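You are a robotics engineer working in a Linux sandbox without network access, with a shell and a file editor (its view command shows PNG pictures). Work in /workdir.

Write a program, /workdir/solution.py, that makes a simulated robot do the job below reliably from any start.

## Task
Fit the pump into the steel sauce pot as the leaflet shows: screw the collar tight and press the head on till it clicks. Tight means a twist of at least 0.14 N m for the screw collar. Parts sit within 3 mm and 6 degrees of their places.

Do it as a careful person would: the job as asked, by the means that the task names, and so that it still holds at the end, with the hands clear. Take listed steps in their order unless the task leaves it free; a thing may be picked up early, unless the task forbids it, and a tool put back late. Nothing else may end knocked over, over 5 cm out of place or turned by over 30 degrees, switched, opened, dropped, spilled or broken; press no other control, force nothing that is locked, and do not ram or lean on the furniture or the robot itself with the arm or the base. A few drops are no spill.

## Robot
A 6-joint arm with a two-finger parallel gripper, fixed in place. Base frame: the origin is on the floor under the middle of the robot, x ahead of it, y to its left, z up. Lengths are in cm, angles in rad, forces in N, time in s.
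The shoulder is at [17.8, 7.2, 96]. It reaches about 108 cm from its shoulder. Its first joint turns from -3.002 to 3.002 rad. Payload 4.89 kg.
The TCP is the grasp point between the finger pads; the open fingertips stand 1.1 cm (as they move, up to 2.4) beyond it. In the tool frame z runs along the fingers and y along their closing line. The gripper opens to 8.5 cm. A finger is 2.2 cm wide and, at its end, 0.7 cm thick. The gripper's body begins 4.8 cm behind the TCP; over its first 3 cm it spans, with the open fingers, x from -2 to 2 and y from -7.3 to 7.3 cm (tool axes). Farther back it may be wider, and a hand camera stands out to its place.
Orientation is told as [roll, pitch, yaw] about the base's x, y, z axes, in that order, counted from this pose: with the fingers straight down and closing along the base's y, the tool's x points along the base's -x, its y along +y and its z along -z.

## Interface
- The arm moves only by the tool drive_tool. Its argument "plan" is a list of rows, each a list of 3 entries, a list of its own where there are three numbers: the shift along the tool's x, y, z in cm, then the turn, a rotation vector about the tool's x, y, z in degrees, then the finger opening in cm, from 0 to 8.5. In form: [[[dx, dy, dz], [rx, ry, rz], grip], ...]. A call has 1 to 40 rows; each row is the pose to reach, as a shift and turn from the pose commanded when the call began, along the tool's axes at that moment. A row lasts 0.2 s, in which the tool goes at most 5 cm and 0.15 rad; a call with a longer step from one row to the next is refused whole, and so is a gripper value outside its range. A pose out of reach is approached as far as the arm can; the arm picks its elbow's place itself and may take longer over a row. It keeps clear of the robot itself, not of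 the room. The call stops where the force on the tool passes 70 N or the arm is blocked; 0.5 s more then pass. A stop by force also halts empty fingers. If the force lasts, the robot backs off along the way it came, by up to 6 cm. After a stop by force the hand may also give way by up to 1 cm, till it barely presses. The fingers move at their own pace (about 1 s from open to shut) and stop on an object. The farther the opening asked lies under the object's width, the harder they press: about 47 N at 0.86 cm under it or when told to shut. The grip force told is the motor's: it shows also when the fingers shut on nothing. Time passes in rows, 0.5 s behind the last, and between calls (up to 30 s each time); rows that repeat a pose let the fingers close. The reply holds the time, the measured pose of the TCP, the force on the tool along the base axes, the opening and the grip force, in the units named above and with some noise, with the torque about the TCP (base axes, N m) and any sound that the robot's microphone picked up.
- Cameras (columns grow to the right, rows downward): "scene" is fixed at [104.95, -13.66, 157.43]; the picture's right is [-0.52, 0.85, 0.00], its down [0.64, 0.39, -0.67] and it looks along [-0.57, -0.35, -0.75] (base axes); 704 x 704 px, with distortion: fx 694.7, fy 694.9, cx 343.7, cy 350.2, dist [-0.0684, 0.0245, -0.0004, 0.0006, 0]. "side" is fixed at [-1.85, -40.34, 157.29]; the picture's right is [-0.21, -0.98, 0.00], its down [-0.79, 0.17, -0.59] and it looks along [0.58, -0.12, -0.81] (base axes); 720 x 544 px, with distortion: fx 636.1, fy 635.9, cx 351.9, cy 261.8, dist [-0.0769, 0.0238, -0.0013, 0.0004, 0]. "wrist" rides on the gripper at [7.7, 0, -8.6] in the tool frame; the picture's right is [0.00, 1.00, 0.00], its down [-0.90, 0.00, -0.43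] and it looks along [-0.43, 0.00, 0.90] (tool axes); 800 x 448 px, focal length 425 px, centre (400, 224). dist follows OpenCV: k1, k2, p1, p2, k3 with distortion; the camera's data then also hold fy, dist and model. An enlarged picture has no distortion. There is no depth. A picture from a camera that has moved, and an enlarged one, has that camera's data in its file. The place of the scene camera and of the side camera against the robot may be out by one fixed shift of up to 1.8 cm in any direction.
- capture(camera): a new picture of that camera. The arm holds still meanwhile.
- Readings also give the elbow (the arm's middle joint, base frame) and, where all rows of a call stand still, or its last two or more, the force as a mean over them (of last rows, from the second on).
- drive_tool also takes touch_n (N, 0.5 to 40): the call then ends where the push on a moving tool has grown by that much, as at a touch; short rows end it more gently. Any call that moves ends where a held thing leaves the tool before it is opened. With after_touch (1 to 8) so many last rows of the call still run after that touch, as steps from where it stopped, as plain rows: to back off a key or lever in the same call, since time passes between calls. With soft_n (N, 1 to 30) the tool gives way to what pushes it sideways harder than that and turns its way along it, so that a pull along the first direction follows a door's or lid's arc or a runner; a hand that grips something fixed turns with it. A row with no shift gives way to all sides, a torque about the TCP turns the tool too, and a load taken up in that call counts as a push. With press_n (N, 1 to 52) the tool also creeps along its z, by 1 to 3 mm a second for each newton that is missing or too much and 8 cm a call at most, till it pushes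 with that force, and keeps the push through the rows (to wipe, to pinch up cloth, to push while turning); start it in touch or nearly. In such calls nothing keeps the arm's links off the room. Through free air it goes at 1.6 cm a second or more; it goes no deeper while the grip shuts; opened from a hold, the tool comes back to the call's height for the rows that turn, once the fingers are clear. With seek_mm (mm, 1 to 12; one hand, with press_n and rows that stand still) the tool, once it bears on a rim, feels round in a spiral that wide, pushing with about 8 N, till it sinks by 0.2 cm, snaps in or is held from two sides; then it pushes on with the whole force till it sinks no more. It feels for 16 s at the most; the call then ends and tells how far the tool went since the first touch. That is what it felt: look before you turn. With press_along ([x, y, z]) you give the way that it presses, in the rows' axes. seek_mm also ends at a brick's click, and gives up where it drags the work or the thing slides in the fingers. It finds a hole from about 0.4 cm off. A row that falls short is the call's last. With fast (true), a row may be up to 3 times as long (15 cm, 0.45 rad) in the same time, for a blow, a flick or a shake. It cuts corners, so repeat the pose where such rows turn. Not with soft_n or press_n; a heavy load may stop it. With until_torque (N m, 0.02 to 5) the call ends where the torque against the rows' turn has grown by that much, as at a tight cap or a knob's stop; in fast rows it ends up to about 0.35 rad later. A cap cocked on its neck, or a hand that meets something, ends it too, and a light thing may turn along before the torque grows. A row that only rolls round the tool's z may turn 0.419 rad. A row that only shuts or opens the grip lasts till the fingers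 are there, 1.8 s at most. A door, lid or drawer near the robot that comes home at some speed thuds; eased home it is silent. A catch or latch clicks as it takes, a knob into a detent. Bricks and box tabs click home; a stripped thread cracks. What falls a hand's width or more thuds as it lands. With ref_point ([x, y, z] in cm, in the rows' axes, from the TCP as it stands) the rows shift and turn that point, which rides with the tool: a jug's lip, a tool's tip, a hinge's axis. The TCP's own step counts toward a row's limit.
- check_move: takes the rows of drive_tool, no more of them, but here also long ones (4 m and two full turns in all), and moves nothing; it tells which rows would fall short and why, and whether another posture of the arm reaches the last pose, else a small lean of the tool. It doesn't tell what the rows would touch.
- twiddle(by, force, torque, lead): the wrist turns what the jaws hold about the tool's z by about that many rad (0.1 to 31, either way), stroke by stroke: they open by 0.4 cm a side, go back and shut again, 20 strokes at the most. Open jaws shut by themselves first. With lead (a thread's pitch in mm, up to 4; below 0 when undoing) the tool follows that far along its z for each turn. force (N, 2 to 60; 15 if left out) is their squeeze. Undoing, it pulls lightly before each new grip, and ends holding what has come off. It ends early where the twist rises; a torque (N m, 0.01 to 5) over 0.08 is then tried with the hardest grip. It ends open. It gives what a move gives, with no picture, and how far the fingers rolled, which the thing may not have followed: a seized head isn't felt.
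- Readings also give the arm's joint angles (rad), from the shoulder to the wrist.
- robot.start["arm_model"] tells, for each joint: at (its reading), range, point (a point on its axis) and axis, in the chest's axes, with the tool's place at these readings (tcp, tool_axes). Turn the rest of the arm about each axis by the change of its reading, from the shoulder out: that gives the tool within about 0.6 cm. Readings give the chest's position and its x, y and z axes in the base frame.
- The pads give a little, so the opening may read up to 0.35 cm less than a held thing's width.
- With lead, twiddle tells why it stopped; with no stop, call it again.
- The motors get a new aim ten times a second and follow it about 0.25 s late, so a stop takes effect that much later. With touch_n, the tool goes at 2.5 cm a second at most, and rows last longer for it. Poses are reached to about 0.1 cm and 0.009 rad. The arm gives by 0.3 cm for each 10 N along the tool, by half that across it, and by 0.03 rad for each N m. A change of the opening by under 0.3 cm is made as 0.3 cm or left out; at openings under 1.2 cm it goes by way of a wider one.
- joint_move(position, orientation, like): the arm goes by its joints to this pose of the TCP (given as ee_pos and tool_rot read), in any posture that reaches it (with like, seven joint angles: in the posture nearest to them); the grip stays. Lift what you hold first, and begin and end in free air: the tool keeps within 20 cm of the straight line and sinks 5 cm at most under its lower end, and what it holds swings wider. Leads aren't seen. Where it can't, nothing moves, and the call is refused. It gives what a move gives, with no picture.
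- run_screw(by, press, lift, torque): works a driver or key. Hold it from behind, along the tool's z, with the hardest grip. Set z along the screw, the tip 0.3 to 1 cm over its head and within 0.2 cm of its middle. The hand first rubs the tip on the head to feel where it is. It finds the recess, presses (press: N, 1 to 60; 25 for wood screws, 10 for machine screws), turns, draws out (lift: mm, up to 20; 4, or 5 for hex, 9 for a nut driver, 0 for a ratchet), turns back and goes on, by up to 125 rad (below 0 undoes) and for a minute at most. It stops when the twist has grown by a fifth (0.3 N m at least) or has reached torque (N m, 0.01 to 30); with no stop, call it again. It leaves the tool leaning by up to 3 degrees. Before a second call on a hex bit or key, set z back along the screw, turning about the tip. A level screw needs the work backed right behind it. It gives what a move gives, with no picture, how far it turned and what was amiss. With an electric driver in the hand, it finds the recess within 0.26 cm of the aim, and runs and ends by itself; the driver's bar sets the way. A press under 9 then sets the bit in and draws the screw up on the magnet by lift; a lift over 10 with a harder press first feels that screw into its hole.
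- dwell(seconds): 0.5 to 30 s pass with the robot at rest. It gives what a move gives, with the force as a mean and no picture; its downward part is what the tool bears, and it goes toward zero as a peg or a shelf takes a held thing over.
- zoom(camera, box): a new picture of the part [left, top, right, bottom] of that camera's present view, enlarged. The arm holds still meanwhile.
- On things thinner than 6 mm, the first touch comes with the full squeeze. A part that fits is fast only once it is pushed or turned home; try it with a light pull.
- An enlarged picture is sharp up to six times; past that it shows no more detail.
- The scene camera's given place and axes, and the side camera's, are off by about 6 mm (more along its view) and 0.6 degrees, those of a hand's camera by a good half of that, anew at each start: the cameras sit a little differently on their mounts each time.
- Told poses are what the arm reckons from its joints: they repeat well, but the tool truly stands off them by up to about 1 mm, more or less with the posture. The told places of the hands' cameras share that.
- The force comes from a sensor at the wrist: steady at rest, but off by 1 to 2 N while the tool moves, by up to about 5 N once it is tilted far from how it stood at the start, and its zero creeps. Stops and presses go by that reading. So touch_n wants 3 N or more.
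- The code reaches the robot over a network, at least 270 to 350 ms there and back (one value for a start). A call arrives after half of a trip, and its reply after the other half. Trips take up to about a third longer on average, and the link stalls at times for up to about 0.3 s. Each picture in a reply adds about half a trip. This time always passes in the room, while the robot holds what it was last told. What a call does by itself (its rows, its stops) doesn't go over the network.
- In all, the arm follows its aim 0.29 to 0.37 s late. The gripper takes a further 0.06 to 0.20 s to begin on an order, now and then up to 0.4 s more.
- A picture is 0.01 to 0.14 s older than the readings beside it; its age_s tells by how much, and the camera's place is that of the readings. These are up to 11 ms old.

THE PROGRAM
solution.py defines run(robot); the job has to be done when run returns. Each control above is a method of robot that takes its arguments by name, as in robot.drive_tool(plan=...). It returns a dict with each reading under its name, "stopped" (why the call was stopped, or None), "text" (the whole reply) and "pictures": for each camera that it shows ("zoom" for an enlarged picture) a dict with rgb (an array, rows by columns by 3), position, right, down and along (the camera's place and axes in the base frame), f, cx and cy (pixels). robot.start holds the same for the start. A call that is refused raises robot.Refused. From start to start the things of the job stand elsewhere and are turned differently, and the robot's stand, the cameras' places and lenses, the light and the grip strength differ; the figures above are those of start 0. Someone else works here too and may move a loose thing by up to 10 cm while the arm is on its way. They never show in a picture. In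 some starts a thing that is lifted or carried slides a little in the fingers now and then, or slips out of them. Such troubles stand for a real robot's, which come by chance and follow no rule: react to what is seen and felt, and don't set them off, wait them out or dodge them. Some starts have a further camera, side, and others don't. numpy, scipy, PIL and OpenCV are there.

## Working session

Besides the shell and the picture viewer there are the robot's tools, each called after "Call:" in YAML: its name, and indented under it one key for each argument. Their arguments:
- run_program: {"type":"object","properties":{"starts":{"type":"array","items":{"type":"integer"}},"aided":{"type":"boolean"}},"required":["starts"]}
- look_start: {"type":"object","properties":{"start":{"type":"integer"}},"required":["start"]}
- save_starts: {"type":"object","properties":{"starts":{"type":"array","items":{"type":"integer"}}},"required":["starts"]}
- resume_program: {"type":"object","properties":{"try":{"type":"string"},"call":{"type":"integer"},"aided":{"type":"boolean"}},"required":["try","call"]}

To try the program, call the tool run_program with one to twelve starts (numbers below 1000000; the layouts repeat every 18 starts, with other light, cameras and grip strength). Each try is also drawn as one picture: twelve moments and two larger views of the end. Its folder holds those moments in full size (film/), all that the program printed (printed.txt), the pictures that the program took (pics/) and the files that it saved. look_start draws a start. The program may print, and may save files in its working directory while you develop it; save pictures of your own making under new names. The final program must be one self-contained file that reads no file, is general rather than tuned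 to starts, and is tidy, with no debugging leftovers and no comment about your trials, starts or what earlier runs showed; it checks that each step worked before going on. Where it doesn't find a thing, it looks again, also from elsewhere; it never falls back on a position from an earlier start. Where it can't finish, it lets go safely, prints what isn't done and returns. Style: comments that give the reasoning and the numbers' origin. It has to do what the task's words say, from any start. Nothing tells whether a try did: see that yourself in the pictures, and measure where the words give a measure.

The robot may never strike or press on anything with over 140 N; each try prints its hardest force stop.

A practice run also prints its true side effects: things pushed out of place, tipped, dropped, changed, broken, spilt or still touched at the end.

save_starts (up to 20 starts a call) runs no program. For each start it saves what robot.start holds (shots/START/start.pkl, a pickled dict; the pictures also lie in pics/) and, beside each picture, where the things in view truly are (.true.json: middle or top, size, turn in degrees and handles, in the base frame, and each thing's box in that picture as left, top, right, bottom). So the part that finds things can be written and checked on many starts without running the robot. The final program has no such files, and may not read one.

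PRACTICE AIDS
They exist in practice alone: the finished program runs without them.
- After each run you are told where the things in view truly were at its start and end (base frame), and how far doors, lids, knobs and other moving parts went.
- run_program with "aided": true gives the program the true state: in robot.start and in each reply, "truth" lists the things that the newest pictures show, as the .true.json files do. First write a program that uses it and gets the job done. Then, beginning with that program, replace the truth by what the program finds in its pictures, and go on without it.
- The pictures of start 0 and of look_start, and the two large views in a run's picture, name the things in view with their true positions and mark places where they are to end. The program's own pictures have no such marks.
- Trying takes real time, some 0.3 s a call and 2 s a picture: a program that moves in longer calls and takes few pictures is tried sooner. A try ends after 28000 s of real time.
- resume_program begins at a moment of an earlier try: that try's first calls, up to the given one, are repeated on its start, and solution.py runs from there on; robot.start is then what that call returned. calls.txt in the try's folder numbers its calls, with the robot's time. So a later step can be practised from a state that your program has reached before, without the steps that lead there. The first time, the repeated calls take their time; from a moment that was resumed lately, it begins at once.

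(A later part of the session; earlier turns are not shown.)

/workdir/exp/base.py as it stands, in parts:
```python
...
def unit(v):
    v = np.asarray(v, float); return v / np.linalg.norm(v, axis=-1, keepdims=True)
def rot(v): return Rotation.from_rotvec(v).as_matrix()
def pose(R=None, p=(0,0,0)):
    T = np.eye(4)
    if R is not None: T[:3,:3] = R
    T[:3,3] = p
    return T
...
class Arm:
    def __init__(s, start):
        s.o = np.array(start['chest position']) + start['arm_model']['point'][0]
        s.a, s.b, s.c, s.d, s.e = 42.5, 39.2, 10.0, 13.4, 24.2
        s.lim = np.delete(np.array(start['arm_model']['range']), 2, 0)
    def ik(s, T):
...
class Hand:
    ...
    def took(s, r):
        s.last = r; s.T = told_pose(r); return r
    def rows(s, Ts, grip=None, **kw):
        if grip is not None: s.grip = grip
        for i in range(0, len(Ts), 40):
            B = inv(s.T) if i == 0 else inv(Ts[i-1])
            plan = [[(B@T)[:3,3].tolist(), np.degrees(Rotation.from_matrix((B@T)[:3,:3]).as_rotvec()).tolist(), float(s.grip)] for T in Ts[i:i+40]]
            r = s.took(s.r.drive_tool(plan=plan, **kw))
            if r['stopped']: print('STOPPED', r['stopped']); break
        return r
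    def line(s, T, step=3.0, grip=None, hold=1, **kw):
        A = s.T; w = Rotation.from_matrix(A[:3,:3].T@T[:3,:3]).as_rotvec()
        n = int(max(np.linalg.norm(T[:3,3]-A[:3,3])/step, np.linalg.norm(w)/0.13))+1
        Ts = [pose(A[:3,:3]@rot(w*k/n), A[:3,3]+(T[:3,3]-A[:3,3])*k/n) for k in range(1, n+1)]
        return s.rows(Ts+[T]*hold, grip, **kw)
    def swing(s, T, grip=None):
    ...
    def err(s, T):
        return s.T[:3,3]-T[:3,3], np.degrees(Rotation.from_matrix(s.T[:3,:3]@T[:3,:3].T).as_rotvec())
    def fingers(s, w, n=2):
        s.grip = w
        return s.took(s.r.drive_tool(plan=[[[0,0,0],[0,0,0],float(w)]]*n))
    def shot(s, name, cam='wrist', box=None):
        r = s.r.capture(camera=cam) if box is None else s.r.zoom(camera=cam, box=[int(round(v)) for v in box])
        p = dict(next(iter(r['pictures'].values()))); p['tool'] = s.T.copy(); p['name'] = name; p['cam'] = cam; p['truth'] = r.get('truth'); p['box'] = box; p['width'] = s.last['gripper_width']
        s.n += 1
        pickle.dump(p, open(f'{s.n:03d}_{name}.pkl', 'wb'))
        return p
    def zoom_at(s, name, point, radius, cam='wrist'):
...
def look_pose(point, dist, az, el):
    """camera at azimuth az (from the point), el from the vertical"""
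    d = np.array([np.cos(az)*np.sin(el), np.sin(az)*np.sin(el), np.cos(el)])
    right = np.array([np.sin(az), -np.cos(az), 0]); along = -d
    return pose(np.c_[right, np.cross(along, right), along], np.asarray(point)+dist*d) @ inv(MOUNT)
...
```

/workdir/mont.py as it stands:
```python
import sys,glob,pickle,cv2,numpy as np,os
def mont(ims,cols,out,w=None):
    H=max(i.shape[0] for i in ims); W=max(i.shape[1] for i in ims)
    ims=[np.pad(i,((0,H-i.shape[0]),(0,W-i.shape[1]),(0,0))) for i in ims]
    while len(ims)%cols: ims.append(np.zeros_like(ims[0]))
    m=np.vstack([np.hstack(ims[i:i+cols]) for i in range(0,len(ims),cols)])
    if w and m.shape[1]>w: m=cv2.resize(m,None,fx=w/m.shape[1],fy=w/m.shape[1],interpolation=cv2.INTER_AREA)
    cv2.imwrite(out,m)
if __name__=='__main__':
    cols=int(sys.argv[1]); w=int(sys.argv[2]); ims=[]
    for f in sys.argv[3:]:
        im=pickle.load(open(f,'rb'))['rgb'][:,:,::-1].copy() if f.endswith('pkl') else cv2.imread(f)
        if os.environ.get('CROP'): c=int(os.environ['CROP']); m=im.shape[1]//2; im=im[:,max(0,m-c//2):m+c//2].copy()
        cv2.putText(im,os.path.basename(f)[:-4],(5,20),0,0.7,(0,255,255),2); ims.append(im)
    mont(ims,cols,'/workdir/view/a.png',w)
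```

View /workdir/view/a.png

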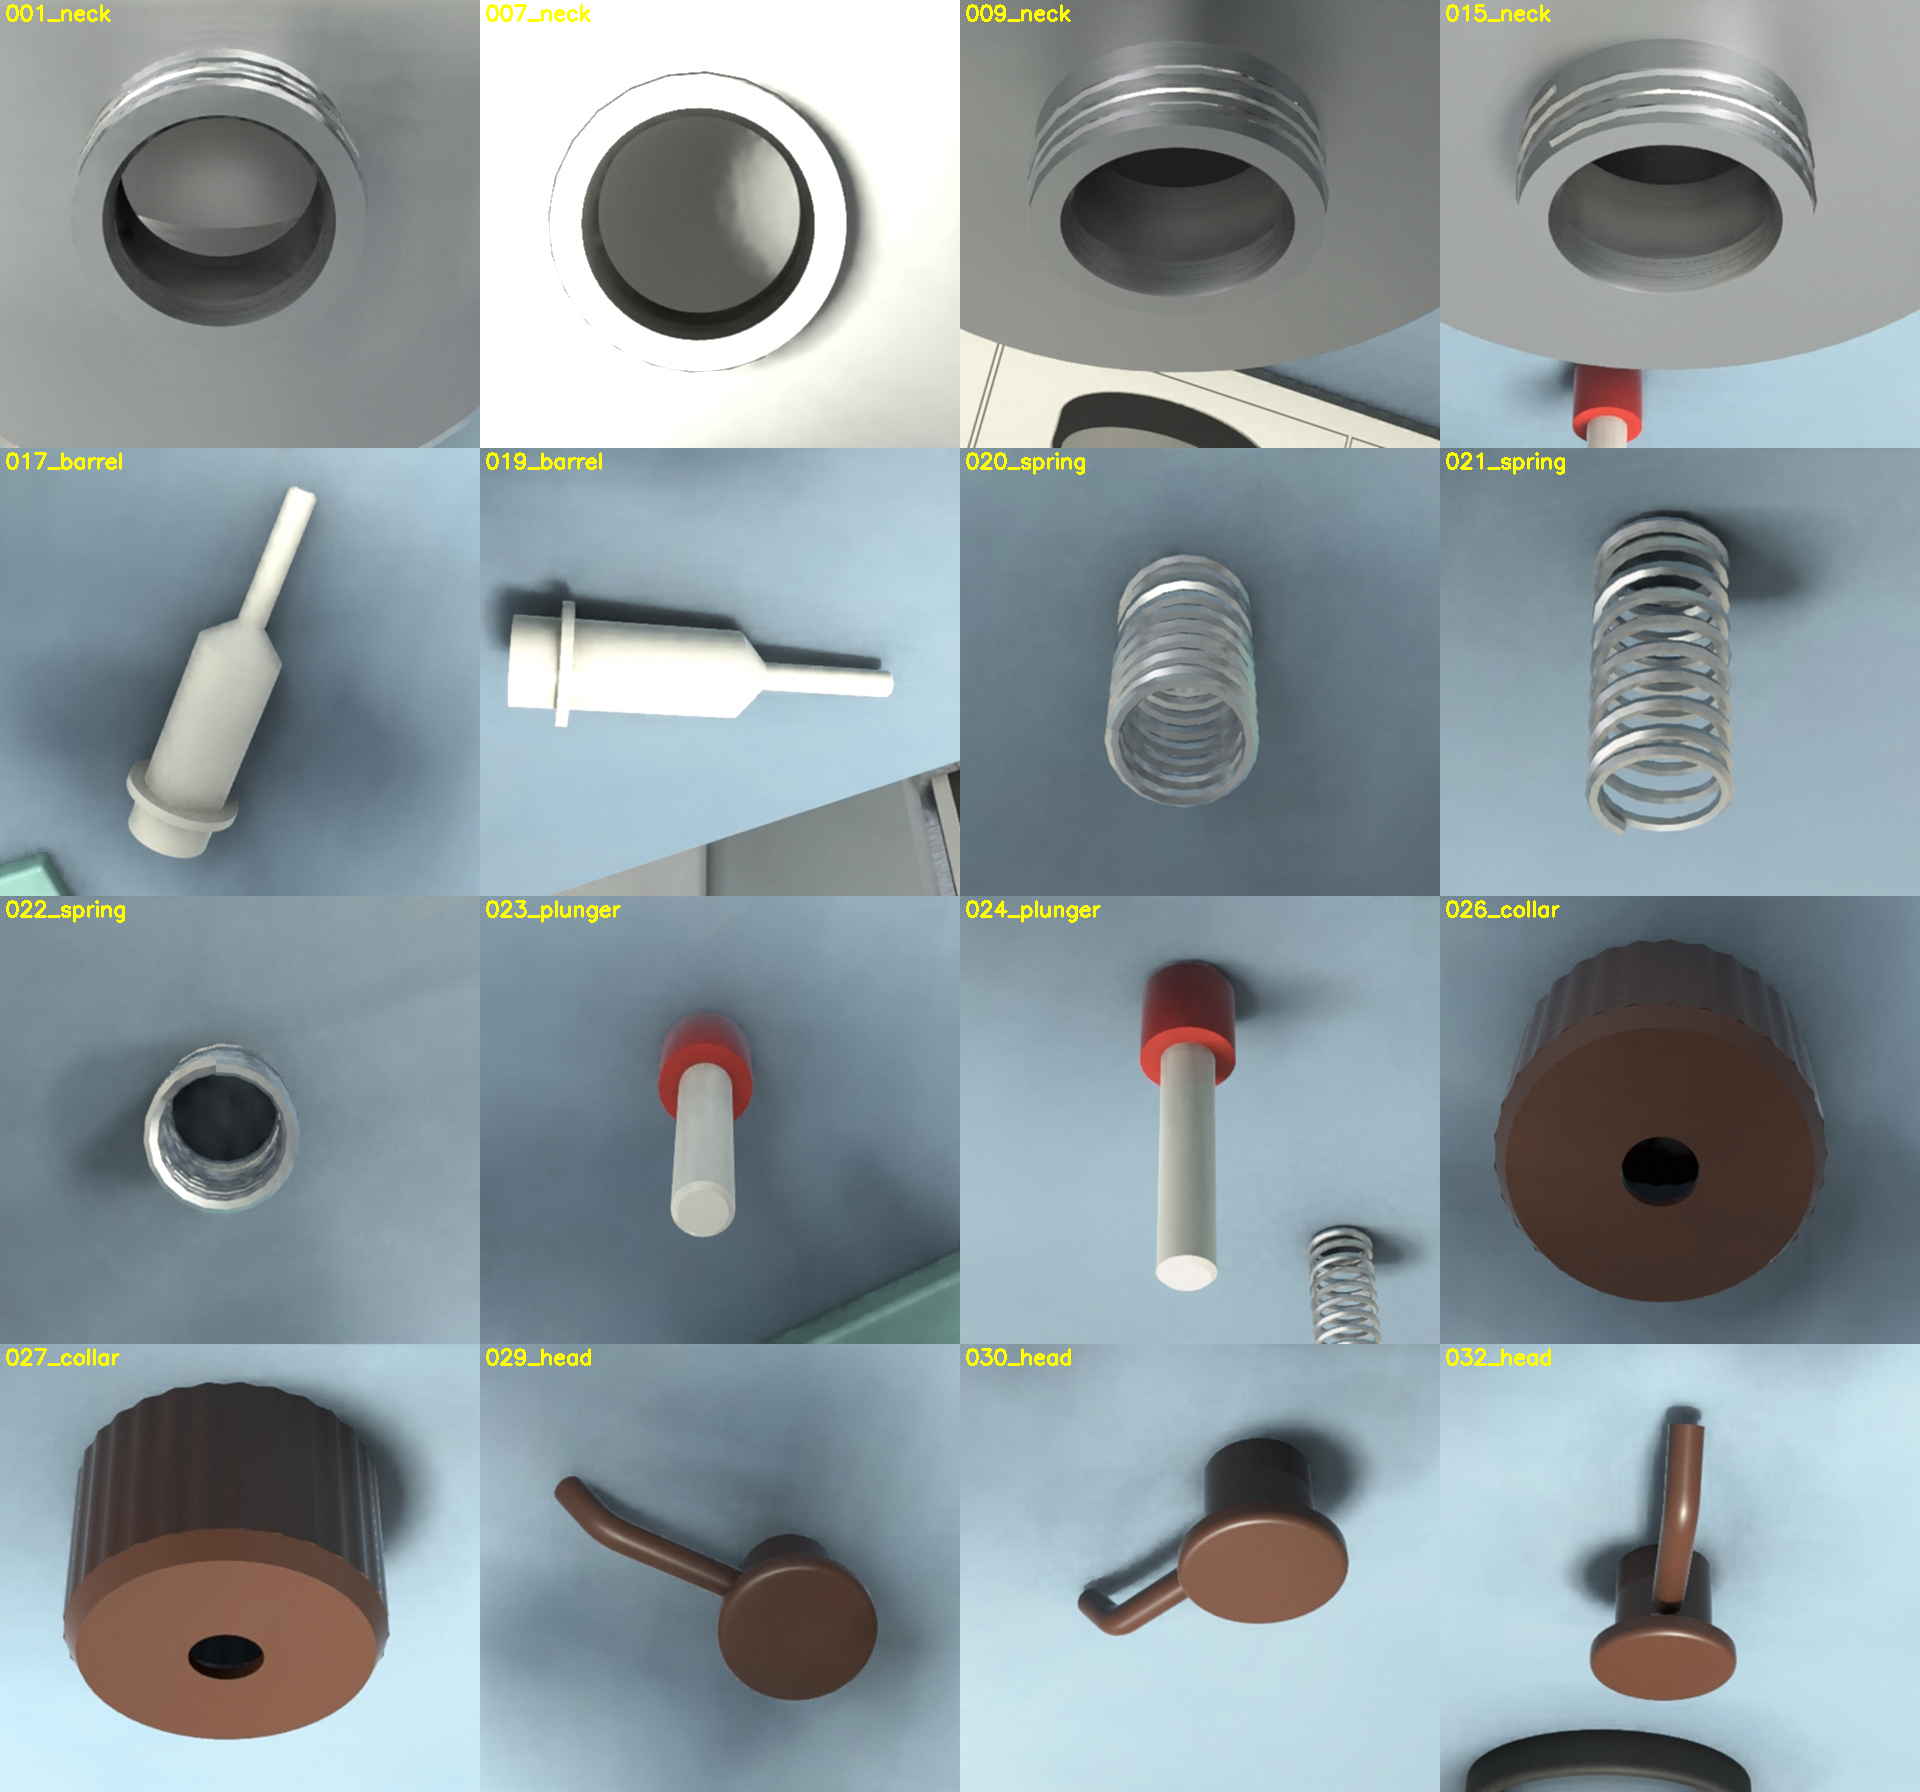

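```bash
cd /workdir; cat > exp/vis0.py <<'EOF'
import sys; sys.path.insert(0,'/workdir/exp'); sys.path.insert(0,'/workdir')
from base import *
import glob
from scipy.optimize import least_squares
from mont import mont
def cam_of(p):
    R=np.c_[p['right'],p['down'],p['along']]; u,_,vt=np.linalg.svd(R); return pose(u@vt,p['position'])
def proj(p,D,P):
    c=(np.asarray(P)-(cam_of(p)@D)[:3,3])@(cam_of(p)@D)[:3,:3]
    return p['f']*c[...,:2]/c[...,2:]+[p['cx']-0.5,p['cy']-0.5]
def dl(x): return pose(rot(x[3:6]),x[:3])
def circle(c,r,n=72):
    a=np.linspace(0,2*np.pi,n,endpoint=False); return np.asarray(c)+r*np.c_[np.cos(a),np.sin(a),0*a]
def edges(img,uv,nrm,reach,sign=1):
    t=np.arange(-reach,reach+1.)
    pts=(uv[:,None]+nrm[:,None]*t[None,:,None]).astype(np.float32)
    pr=cv2.remap(img,pts[...,0],pts[...,1],cv2.INTER_LINEAR,borderMode=cv2.BORDER_REPLICATE)
    g=np.gradient(pr,axis=1)*sign
    k=np.clip(g.argmax(1),1,len(t)-2); i=np.arange(len(k))
    a,b,c=g[i,k-1],g[i,k],g[i,k+1]; off=np.clip(0.5*(a-c)/np.minimum(a-2*b+c,-1e-9),-1,1)
    return uv+nrm*(t[k]+off)[:,None],b
def calibrate(ps,c0,verbose=True):
    x=np.r_[np.zeros(6),c0,1.45]
    for reach in (25,12,5,3):
        obs=[]
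        for p in ps:
            g=cv2.GaussianBlur(np.log(p['rgb'].mean(2).astype(np.float32)+30),(0,0),1.0)
            uv=proj(p,dl(x),circle(x[6:9],x[9])); tg=np.roll(uv,-1,0)-np.roll(uv,1,0); n=unit(np.c_[tg[:,1],-tg[:,0]]); n*=np.sign(((uv-uv.mean(0))*n).sum(1))[:,None]
            e,w=edges(g,uv,n,reach); obs.append((p,e,n))
        def res(x): return np.concatenate([((proj(p,dl(x),circle(x[6:9],x[9]))-e)*n).sum(1)*np.linalg.norm(x[6:9]-p['position'])/p['f']*10 for p,e,n in obs])
        s=least_squares(res,x,loss='soft_l1',f_scale=0.1); x=s.x
    if verbose: print('shift',x[:3],'deg',np.degrees(x[3:6]),'neck',x[6:],'rms mm',np.sqrt((res(x).reshape(len(ps),-1)**2).mean(1)))
    return x
if __name__=='__main__':
    ps=[pickle.load(open(f,'rb')) for f in sorted(glob.glob('/workdir/runs/004_start8/*neck.pkl'))]
    x=calibrate(ps,[51.4,43.1,86.6]); np.save('/tmp/x8.npy',x)
    for sub in ([0,1,2,5],[0,2,4,7],[0,1,2,3,4],[3,5,6,7]):
        calibrate([ps[i] for i in sub],[51.4,43.1,86.6])
EOF
python3 exp/vis0.py
```

```text
shift [ 0.228 -0.068  0.034] deg [-0.035 -0.023  0.378] neck [51.389 43.073 86.617  1.452] rms mm [0.185 0.18  0.156 0.056 0.116 0.106 0.048 0.18 ]
shift [-1.232  7.755 -2.465] deg [  5.69   15.037 -40.608] neck [ 51.413  43.065 102.269   0.677] rms mm [0.096 0.1   0.06  0.094]
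shift [ 0.163 -0.233 -0.118] deg [-0.726  0.145  0.313] neck [51.394 43.084 86.734  1.462] rms mm [0.05  0.058 0.118 0.112]
shift [ 0.167 -0.068  0.166] deg [-0.038  0.144  0.099] neck [51.391 43.08  86.62   1.442] rms mm [0.085 0.275 0.089 0.013 0.117]
shift [ 0.271 -0.081  0.083] deg [-0.044 -0.121  0.344] neck [51.377 43.075 86.586  1.45 ] rms mm [0.016 0.088 0.019 0.145]
```

```bash
cd /workdir; cat > exp/meas.py <<'EOF'
from vis0 import *
D=dl(np.load('/tmp/x8.npy'))
def frus(p0,r0,p1,r1,n=48):
    p0,p1=np.array(p0,float),np.array(p1,float); a=unit(p1-p0); u=unit(np.cross(a,[0,1,0.01])); v=np.cross(a,u)
    t=np.linspace(0,2*np.pi,n,endpoint=False)[:,None]; c=np.cos(t)*u+np.sin(t)*v
    return np.r_[p0+r0*c,p1+r1*c]
def lathe(*pr): return np.concatenate([circle([0,0,z],r,48) for z,r in pr])
def outline(p,pieces):
    uvs=[proj(p,D,P) for P in pieces]; hs=[cv2.convexHull(uv.astype(np.float32),returnPoints=False)[:,0] for uv in uvs]
    out=[]
    for k,(uv,h) in enumerate(zip(uvs,hs)):
        for i,j in zip(h,np.roll(h,-1)):
            d=uv[j]-uv[i]; L=np.linalg.norm(d)
            if L<1e-3: continue
            n=np.array([d[1],-d[0]])/L; n*=np.sign(n@(uv[i]-uv.mean(0))); m=max(1,int(L/5))
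            for t in (np.arange(m)+.5)/m:
                q=uv[i]+t*d+3*n
                if all(cv2.pointPolygonTest(uvs[o][hs[o]].astype(np.float32),tuple(q),False)<0 for o in range(len(uvs)) if o!=k): out.append((k,i,j,t,*n))
    return np.array(out)
def fit(name,ps,model,x0,show):
    x=np.array(x0,float)
    def pts(x,o,p):
        Ps=model(x); uv=[proj(p,D,P) for P in Ps]
        return np.array([uv[int(k)][int(i)]*(1-t)+uv[int(k)][int(j)]*t for k,i,j,t,_,_ in o])
    for reach in (25,15,8,5,3):
        obs=[]
        for p in ps:
            im=p['rgb'].astype(np.float32); w=cv2.GaussianBlur((im[...,0]-im[...,2]*0.85),(0,0),1.0)
            o=outline(p,model(x)); e,s=edges(w,pts(x,o,p),o[:,4:],reach,-1); obs.append((p,o,e))
        f=lambda y:np.r_[np.concatenate([((pts(y,o,p)-e)*o[:,4:]).sum(1) for p,o,e in obs]),(y-x0)*2]
        x=least_squares(f,x,loss='cauchy',f_scale=max(1,reach/4)).x
    print(name,x,np.median(abs(f(x))))
    for p,o,e in obs:
        im=p['rgb'][:,:,::-1].copy()
        for q in pts(x,o,p): cv2.circle(im,tuple(np.round(q).astype(int).tolist()),1,(0,255,0),-1)
        show.append(im[:,160:640])
    return x
L=lambda n:[pickle.load(open(f,'rb')) for f in sorted(glob.glob(f'/workdir/runs/004_start8/*{n}.pkl'))]
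if __name__=='__main__':
    show=[]
    def barrel(x):
        R=rot([0,0,x[3]])@rot([0,x[4],0]); rt,z1,z2,rb,z3,z4,rf,z5,rs=x[5:]
        return [P@R.T+x[:3] for P in (lathe((0,rt),(z1,rt)),lathe((z1,rt),(z2,rb),(z3,rb)),lathe((z3,rf),(z4,rf)),lathe((z4,rs),(z5,rs)))]
    ps=L('barrel')
    def gp(p,uv,z):
        C=cam_of(p)@D; d=C[:3,:3]@[(uv[0]-p['cx'])/p['f'],(uv[1]-p['cy'])/p['f'],1]; return C[:3,3]+d*(z-C[2,3])/d[2]
    a=gp(ps[0],(160+303,48),74.4); b=gp(ps[0],(160+168,392),76); print(a,b)
    fit('barrel',ps,barrel,[*a,np.arctan2(b[1]-a[1],b[0]-a[0]),np.radians(84),.4,3.7,4.5,1.3,9.5,9.8,1.75,11.2,1.3],show)
    fit('plunger',L('plunger'),lambda x:[P+[x[0],x[1],74] for P in (lathe((0,x[7]),(x[8],x[2]),(x[3],x[2])),lathe((x[3],x[4]),(x[5]-x[6],x[4]),(x[5],x[4]-x[6])))],[41.1,61.7,.9,1.8,.5,6.6,.1,.75,.2],show)
    fit('collar',L('collar'),lambda x:[P+[x[0],x[1],74] for P in (lathe((0,x[2]),(x[3],x[2]),(x[4],x[5])),)],[32.2,49.7,2.42,3.1,3.4,2.2],show)
    def head(x):
        R=rot([0,0,x[2]]); rb,z1,rc,z2,z3,rc2,h0,x1,h1,x2,h2,rs=x[3:]
        return [P@R.T+[x[0],x[1],74] for P in (lathe((0,rb),(z1,rb)),lathe((z1,rc),(z2,rc),(z3,rc2)),frus([1,0,h0],rs,[x1,0,h1],rs),frus([x1,0,h1],rs,[x2,0,h2],rs))]
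    ps=L('head'); a=gp(ps[0],(160+318,282),77.1); b=gp(ps[0],(160+88,147),74.7); print(a,b)
    fit('head',ps,head,[a[0],a[1],np.arctan2(b[1]-a[1],b[0]-a[0]),1.3,2.5,1.9,2.9,3.1,1.7,1.9,5,1.7,6.2,.6,.42],show)
    mont(show,5,'/workdir/view/a.png',1800)
EOF
cd exp; python3 meas.py
```

```text
[25.732 59.968 74.4  ] [33.06  68.271 76.   ]
barrel [25.676 59.769 74.829  0.848  1.474  0.396  3.933  4.758  1.275  9.518  9.831  1.752 11.129  1.274] 0.16701438416153847
plunger [41.142 61.717  0.893  1.812  0.502  6.582  0.081  0.786  0.16 ] 0.4047216326378713
collar [32.263 49.686  2.447  2.484  3.351  2.239] 0.9578883821435732
[50.975 26.453 77.1  ] [51.404 20.428 74.7  ]
head [51.198 26.572 -1.526  1.239  2.964  1.869  3.016  3.098  1.674  1.954  4.979  1.836  6.155  0.415  0.36 ] 0.48731246934238487
```

View /workdir/view/a.png

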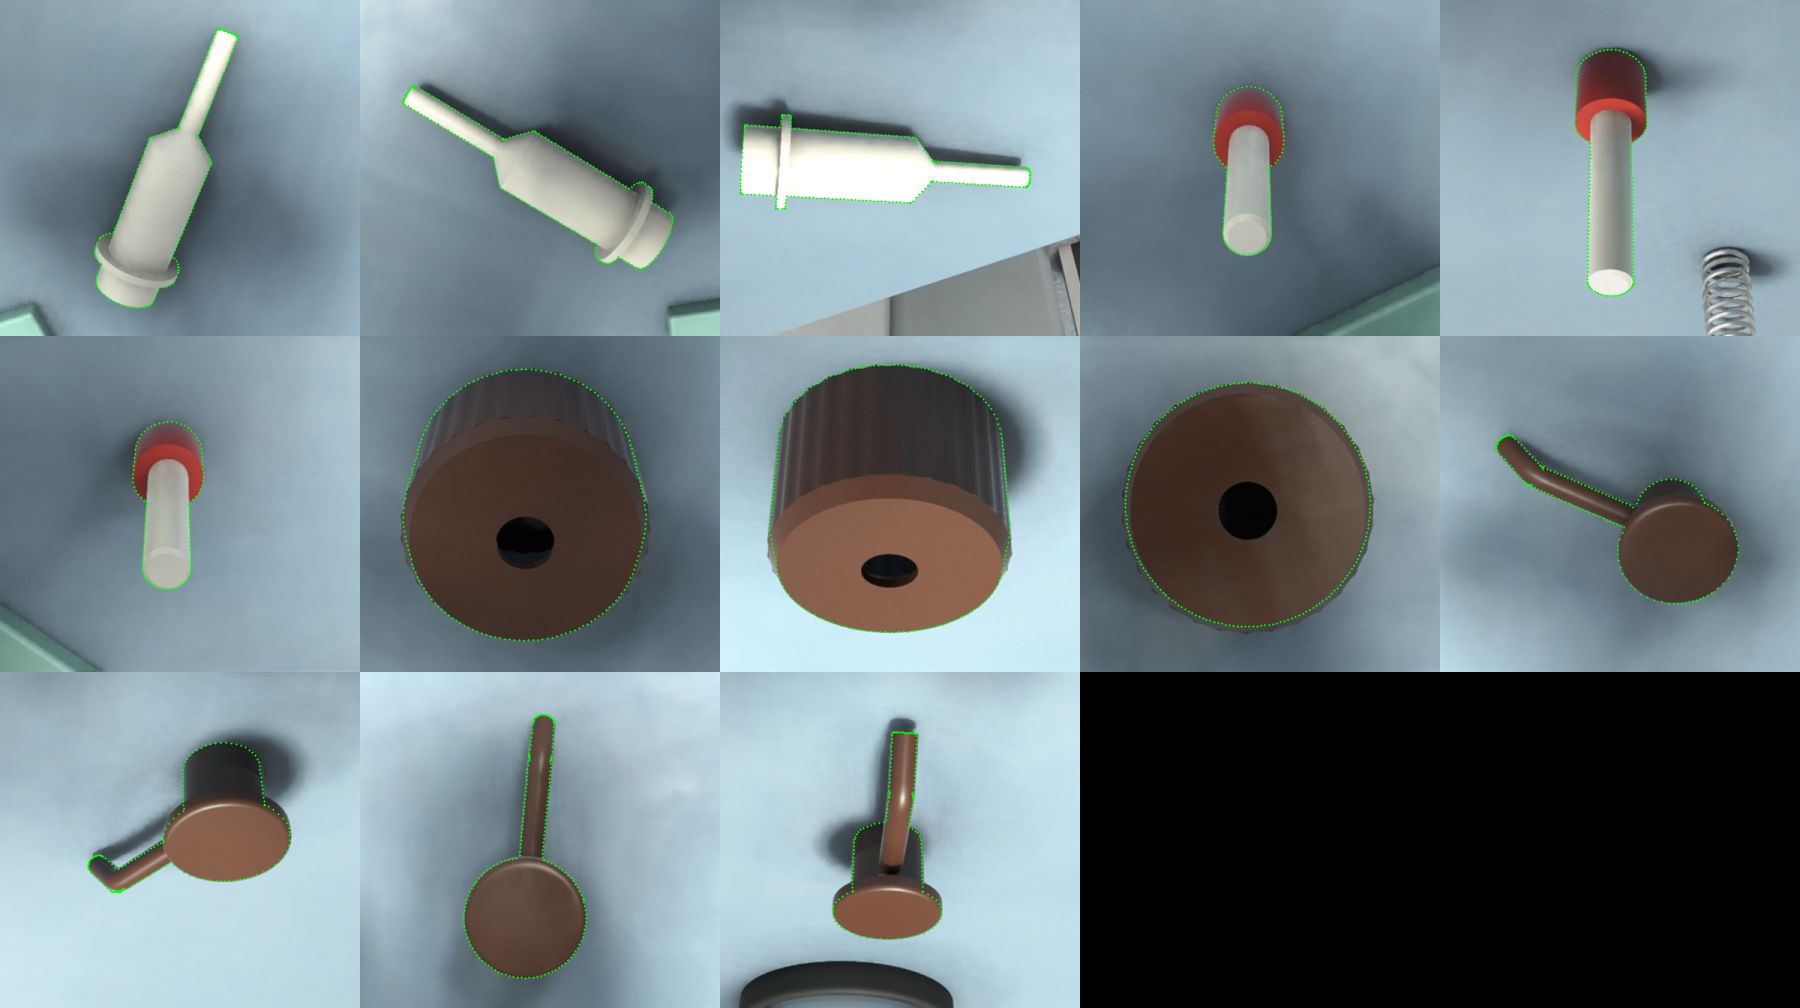

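```bash
cd /workdir; cat > exp/e2.py <<'EOF'
def ext(w): return 2.4-1.3*(w/8.5)**2
def say(tag, r): print(tag, r['clock'], r['ee_pos'], 'F', r['ft_force'], 'M', r['ft_torque'], 'w', r['gripper_width'], r['finger_force'], r['stopped'], [(k,v) for k,v in r.items() if k not in KNOWN])
KNOWN = ('stopped','text','clock','ee_pos','tool_rot','ft_force','ft_torque','gripper_width','finger_force','joint angles','elbow',"joints allow a turn about the tool's z of",'chest position','chest axes','truth','pictures')
def up(T, d): U = T.copy(); U[2,3] += d; return U
def back(T, d): return T@pose(p=[0,0,-d])
def grasp(beta, tip, w, flip=1):
    z = -np.array([np.sin(beta),0,np.cos(beta)]); y = np.array([0,flip,0.])
    return pose(np.c_[np.cross(y,z),y,z], np.array(tip)-ext(w)*z)
NECK = np.array([51.39,43.07,86.61])
def tr(h, *names):
    p = h.zoom_at('scene', NECK+[0,0,2], 7, 'scene')
    print('   ', [(t['name'], t['centre'], t['tilt'], t['yaw']) for t in p['truth'] if any(n in t['name'] for n in names)])
def run(robot):
    h = Hand(robot); rad = np.arctan2(NECK[1], NECK[0]-6)
    B = pose(rot([0,0,0.848+np.pi])@rot([0,-1.474,0]), [25.676,59.769,74.829])
    G = grasp(np.radians(45), [-0.33,0,6.37], 2.55, -1)
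    T = B@G; print(T, h.arm.ik(T))
    h.swing(up(T,18), grip=4.5); h.line(back(T,5)); h.line(back(T,2))
    say('down', h.line(T, touch_n=6)); say('close', h.fingers(1.5)); h.shot('held')
    say('lift', h.line(up(T,22))); h.shot('held')
    P = pose(rot([0,0,rad+np.pi-0.6]), NECK+[0,0,1.5])
    h.swing(up(P@G,3)); say('over', h.line(P@G)); h.shot('over'); tr(h,'barrel')
    say('in', h.line(up(P@G,-6.9), touch_n=5)); h.shot('in'); tr(h,'barrel')
    say('open', h.fingers(4.0)); tr(h,'barrel')
    h.line(up(back(h.T,5),4))
    for az, el in [(180,25),(120,5),(230,55)]:
        h.swing(look_pose(NECK+[0,0,1.5], 20, rad+np.radians(az), np.radians(el)), grip=8.5); h.zoom_at('mouth', NECK+[0,0,1], 2.6)
    for name, xy, top, w, depth, drop in [('spring',(50.3,63.9),3.6,1.55,1.4,2.0),('plunger',(41.14,61.72),6.6,1.0,1.8,4.5)]:
        G = grasp(0, [0,0,top-depth], w); R = rot([0,0,rad])
        T = pose(R, [*xy,74])@G
        h.swing(up(T,22), grip=w+2); h.line(up(T,4)); h.line(up(T,2)); say(name+' down', h.line(T, touch_n=6)); say('close', h.fingers(max(w-0.9,0))); h.shot('held')
        say('lift', h.line(up(T,18))); h.shot('held')
        P = pose(R, NECK+[0,0,1.6+1])
        h.line(up(P@G,3)); say('over', h.line(P@G)); print(h.err(P@G)); h.shot('over'); h.zoom_at('over', NECK+[0,0,3], 4); tr(h,name)
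        say('in', h.line(up(P@G,-1-drop), touch_n=4)); h.shot('in'); tr(h,name)
        say('open', h.fingers(w+1.5)); tr(h,name)
        h.line(up(h.T,8))
        for az, el in [(120,5),(230,55)]:
            h.swing(look_pose(NECK+[0,0,2.5], 22, rad+np.radians(az), np.radians(el)), grip=8.5); h.zoom_at('after', NECK+[0,0,2], 3.6)
EOF
cat exp/base.py exp/e2.py > solution.py
```

```text
(no output)
```

Call:
run_program:
  starts: [8]
  aided: true

```text
start 8: the program ran to its end; ended at 111 s after 70 calls; force stops 0; side effects: none; picture: runs/005_start8/film.png
truly, at the start (base frame, cm): steel sauce pot middle [51.4, 43.1, 80.3], turned -10.0 degrees; pump barrel middle [29.3, 63.9, 75.3], turned 141.0 degrees; pump spring middle [50.3, 63.9, 75.8], turned -51.0 degrees; pump plunger middle [41.1, 61.7, 77.3], turned 132.0 degrees; screw collar middle [32.2, 49.7, 75.7], turned 77.0 degrees; pump head middle [51.3, 24.3, 75.5], turned 3.0 degrees
truly, at the end (base frame, cm): steel sauce pot middle [51.4, 43.1, 80.3], turned -10.0 degrees; pump barrel middle [51.4, 43.1, 82.6], turned 113.0 degrees; pump spring middle [51.5, 43.0, 84.0], turned -34.0 degrees; pump plunger middle [51.4, 43.1, 89.1], turned 133.0 degrees; screw collar middle [32.2, 49.7, 75.7], turned 77.0 degrees; pump head middle [51.3, 24.3, 75.5], turned 3.0 degrees; leaflet middle [73.9, 63.9, 87.3], turned -77.0 degrees
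 by as much as was asked; the commanded pose now lies on the row's line, as far along as the tool got")]
    [('pump barrel', [51.2, 43.1, 87.3], 3, 115.0)]
open 26.8 [50.24, 42.96, 89.86] F [0.9, -0.8, 1.3] M [0.0, 0.29, 0.06] w 4.03 0.1 None [('mean force', [0.84, -0.6, 1.15])]
    [('pump barrel', [51.4, 43.1, 85.8], 10, 110.0)]
spring down 49.1 [50.35, 63.92, 78.54] F [0.1, 0.2, 0.6] M [-0.04, 0.01, -0.01] w 3.59 0.2 None []
close 51.0 [50.34, 63.92, 78.56] F [-0.2, 0.4, 0.4] M [-0.04, -0.04, -0.02] w 1.6 39.7 None [('mean force', [-0.25, 0.17, 0.43])]
lift 53.9 [50.4, 63.91, 96.5] F [-0.3, -0.6, -0.3] M [0.07, -0.05, -0.02] w 1.6 39.7 None []
over 58.5 [51.39, 43.04, 93.77] F [0.2, -0.1, 0.9] M [0.01, 0.03, 0.0] w 1.6 40.1 None []
(array([ 0.   , -0.03 ,  0.003]), array([ 0.197, -0.208, -0.067]))
    [('pump spring', [51.3, 43.0, 91.1], 1, -52.0)]
in 62.3 [51.42, 43.09, 90.72] F [-0.3, -0.2, 0.6] M [0.02, -0.06, 0.02] w 1.6 39.5 None []
    [('pump spring', [51.3, 43.0, 88.0], 2, -51.0)]
open 65.0 [51.42, 43.09, 90.72] F [0.0, 0.0, 0.7] M [0.0, -0.01, 0.01] w 3.09 0.2 None [('mean force', [-0.06, 0.0, 0.52])]
    [('pump spring', [51.5, 42.9, 84.0], 0, -34.0)]
plunger down 84.3 [41.08, 61.67, 81.23] F [0.0, 0.1, 0.6] M [-0.01, 0.0, -0.01] w 3.0 0.1 None []
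close 86.2 [41.08, 61.67, 81.24] F [0.1, 0.2, 0.6] M [-0.02, 0.03, -0.01] w 1.01 44.8 None [('mean force', [0.07, 0.18, 0.69])]
lift 89.1 [41.23, 61.74, 99.15] F [-0.1, -0.2, -0.5] M [0.03, -0.03, -0.03] w 1.01 44.9 None []
over 93.9 [51.41, 43.09, 96.41] F [-0.4, 0.1, 0.5] M [-0.01, -0.05, 0.0] w 1.01 44.3 None []
(array([0.02 , 0.02 , 0.018]), array([ 0.113, -0.287, -0.297]))
    [('pump plunger', [51.5, 43.1, 92.5], 0, 132.0)]
STOPPED stopped in row 2: the force on the tool changed by as much as was asked; the commanded pose now lies on the row's line, as far along as the tool got
in 98.0 [51.35, 43.11, 93.0] F [-0.3, -0.3, 0.3] M [0.04, -0.04, -0.02] w 1.01 45.4 stopped in row 2: the force on the tool changed by as much as was asked; the commanded pose now lies on the row's line, as far along as the tool got [('stopped in row 2', "the force on the tool changed by as much as was asked; the commanded pose now lies on the row's line, as far along as the tool got")]
    [('pump plunger', [51.4, 43.1, 89.1], 0, 133.0)]
open 100.8 [51.35, 43.11, 93.01] F [-0.2, -0.2, 0.4] M [0.04, -0.02, -0.03] w 2.52 0.0 None [('mean force', [-0.26, -0.13, 0.51])]
    [('pump plunger', [51.4, 43.1, 89.1], 0, 133.0)]
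```

```bash
cd /workdir/runs/005_start8; head -16 printed.txt | cut -c1-170; ls *.pkl | tr '\n' ' '; CROP=704 python3 ../../mont.py 4 1920 001* 003* 005* 007* 008* 010* 011* 013* 014* 018* 020* 021*  022* 024* 028* 030*
```

```text
[[-0.511 -0.75  -0.42  30.851]
 [-0.579  0.661 -0.477 65.636]
 [ 0.635  0.    -0.772 76.879]
 [ 0.     0.     0.     1.   ]] [0.986 1.139 0.741 1.196 1.483 0.107]
down 8.4 [30.84, 65.71, 76.87] F [0.0, 0.1, -0.3] M [0.04, -0.01, 0.02] w 4.51 0.0 None []
close 10.5 [30.85, 65.71, 76.88] F [0.0, 0.3, -0.8] M [-0.02, 0.03, 0.03] w 2.48 37.5 None [('mean force', [0.08, 0.21, -0.54])]
lift 13.7 [30.89, 65.54, 98.88] F [-0.2, -0.2, -1.6] M [-0.01, 0.04, 0.01] w 2.48 37.8 None []
over 19.3 [50.14, 42.92, 96.01] F [0.8, 0.0, 1.7] M [-0.1, 0.34, 0.02] w 2.44 37.4 None []
    [('pump barrel', [51.1, 43.1, 93.5], 3, 115.0)]
STOPPED stopped in row 4: the force on the tool changed by as much as was asked; the commanded pose now lies on the row's line, as far along as the tool got
in 24.1 [50.23, 42.96, 89.85] F [1.0, -0.8, 1.0] M [-0.01, 0.28, 0.07] w 2.44 37.2 stopped in row 4: the force on the tool changed by as much as was asked; the commanded 
    [('pump barrel', [51.2, 43.1, 87.3], 3, 115.0)]
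open 26.8 [50.24, 42.96, 89.86] F [0.9, -0.8, 1.3] M [0.0, 0.29, 0.06] w 4.03 0.1 None [('mean force', [0.84, -0.6, 1.15])]
    [('pump barrel', [51.4, 43.1, 85.8], 10, 110.0)]
spring down 49.1 [50.35, 63.92, 78.54] F [0.1, 0.2, 0.6] M [-0.04, 0.01, -0.01] w 3.59 0.2 None []
close 51.0 [50.34, 63.92, 78.56] F [-0.2, 0.4, 0.4] M [-0.04, -0.04, -0.02] w 1.6 39.7 None [('mean force', [-0.25, 0.17, 0.43])]
001_held.pkl 002_held.pkl 003_over.pkl 004_scene.pkl 005_in.pkl 006_scene.pkl 007_scene.pkl 008_mouth.pkl 009_mouth.pkl 010_mouth.pkl 011_held.pkl 012_held.pkl 013_over.pkl 014_over.pkl 015_scene.pkl 016_in.pkl 017_scene.pkl 018_scene.pkl 019_after.pkl 020_after.pkl 021_held.pkl 022_held.pkl 023_over.pkl 024_over.pkl 025_scene.pkl 026_in.pkl 027_scene.pkl 028_scene.pkl 029_after.pkl 030_after.pkl 
```

View /workdir/view/a.png

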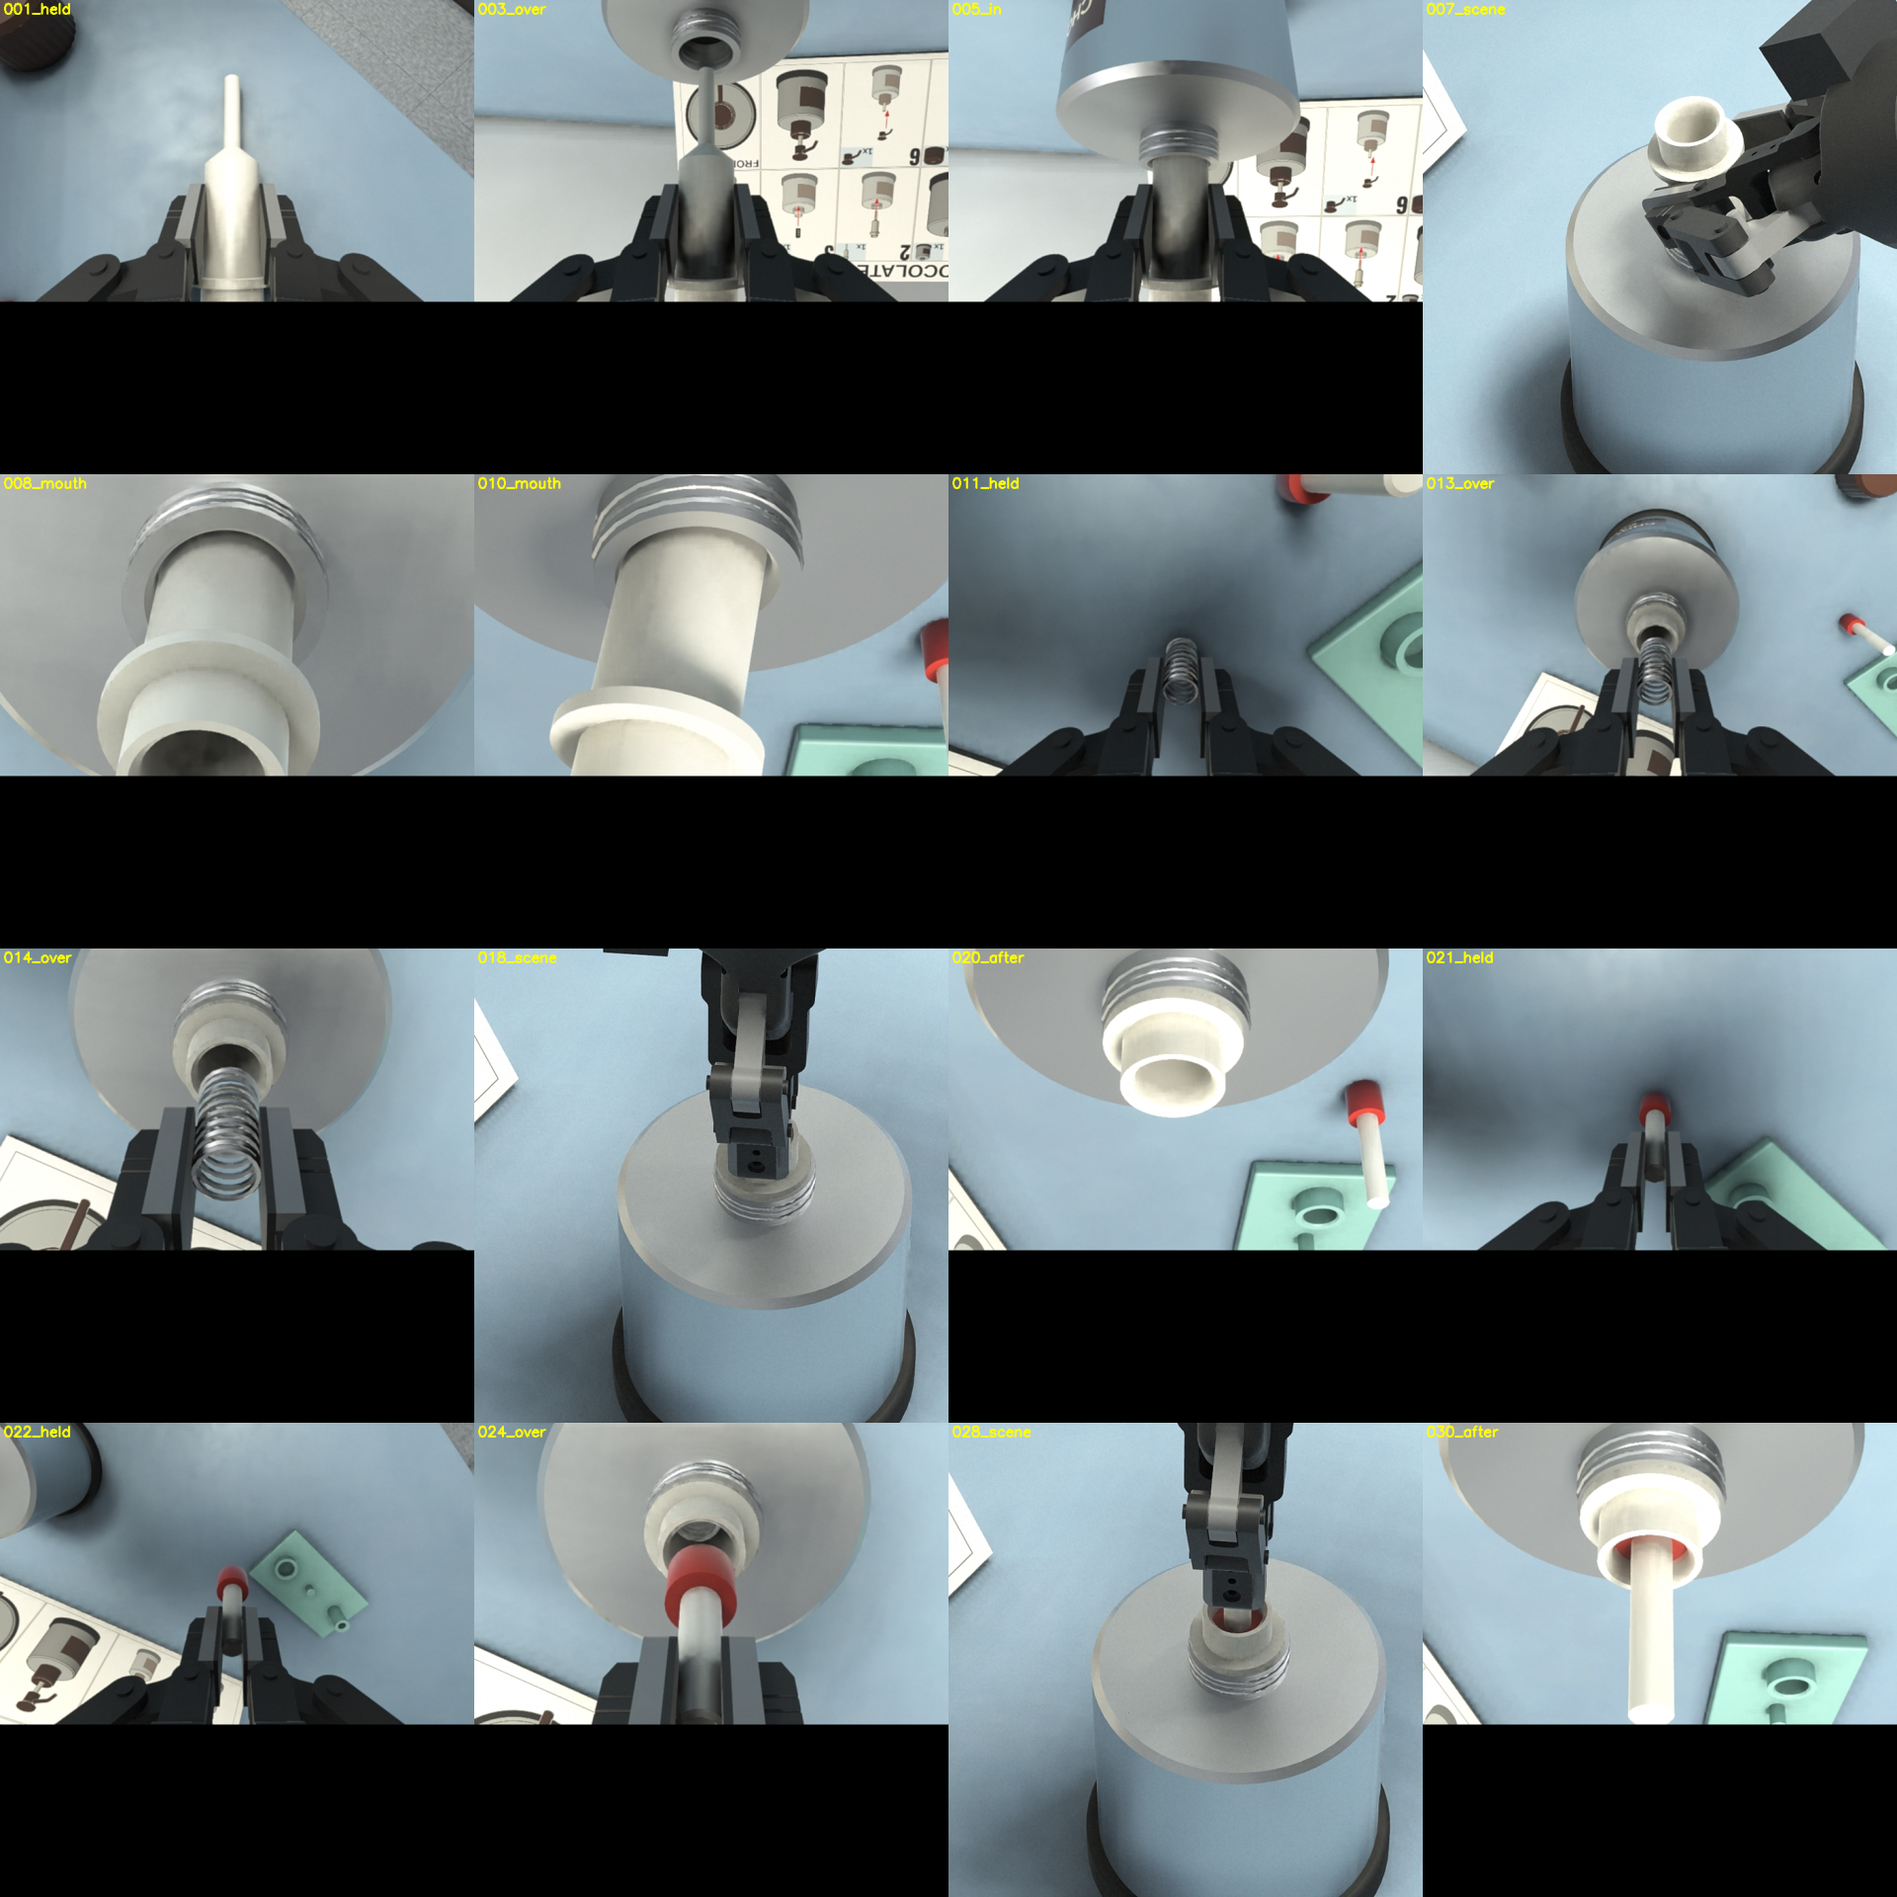

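```bash
cd /workdir; python3 - <<'EOF'
s=open('exp/e2.py').read()
s=s[:s.index('def run(robot)')].replace("r['stopped'], [(k,v) for k,v in r.items() if k not in KNOWN])","[(k,str(v)[:260]) for k,v in r.items() if k not in KNOWN and not k.startswith('stopped in')])")
s+='''
class S(dict): pass
def resumed(robot):
    st = robot.start
    r = robot.drive_tool(plan=[[[0,0,0],[0,0,0],float(min(8.5,max(0,GRIP)))]])
    st.update({k:v for k,v in r.items() if k != 'pictures'})
    st['pictures'] = dict(robot.capture(camera='scene')['pictures'])
    st.setdefault('arm_model', {'point':[[6,0,0]],'range':[[-2.96706, 2.96706], [-1.65806, 1.95477], [0.0, 0.0], [0.03491, 2.86234], [-1.15192, 4.76475], [-2.96706, 2.96706], [-3.05433, 3.05433]]})
    h = Hand(robot); h.grip = GRIP; return h
GRIP = 8.5
'''
open('exp/util.py','w').write(s)
EOF
sed -i "s/print('STOPPED', r\['stopped'\])/print('STOPPED', r['stopped'][:50])/" exp/base.py
cat > exp/e3.py <<'EOF'
def run(robot):
    print(list(robot.start.keys()))
    h = resumed(robot); rad = np.arctan2(NECK[1], NECK[0]-6)
    G = grasp(0, [0,0,3.4-2.0], 4.9); R = rot([0,0,rad+np.pi])@rot([0,0,np.pi])
    T = pose(R, [32.26,49.69,74])@G
    h.line(up(h.T,8)); h.swing(up(T,24), grip=7); h.line(up(T,4)); h.line(up(T,2)); say(' down', h.line(T, touch_n=6)); say('close', h.fingers(3.9)); h.shot('held')
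    say('lift', h.line(up(T,21))); h.shot('held')
    P = pose(R, [*NECK[:2], 92.4+1])
    h.line(up(P@G,2)); h.shot('over'); say('over', h.line(P@G)); print(h.err(P@G)); h.shot('over'); tr(h,'collar')
    say('in', h.line(up(P@G,-8.5), touch_n=4, step=1)); h.shot('in'); tr(h,'collar')
    for k in range(4):
        r = h.took(robot.twiddle(by=3.0, force=25, torque=0.2, lead=3.0)); say('tw', r); print(r['tool_rot']); tr(h,'collar','pot')
EOF
cat exp/base.py exp/util.py exp/e3.py > solution.py
```

```text
(no output)
```

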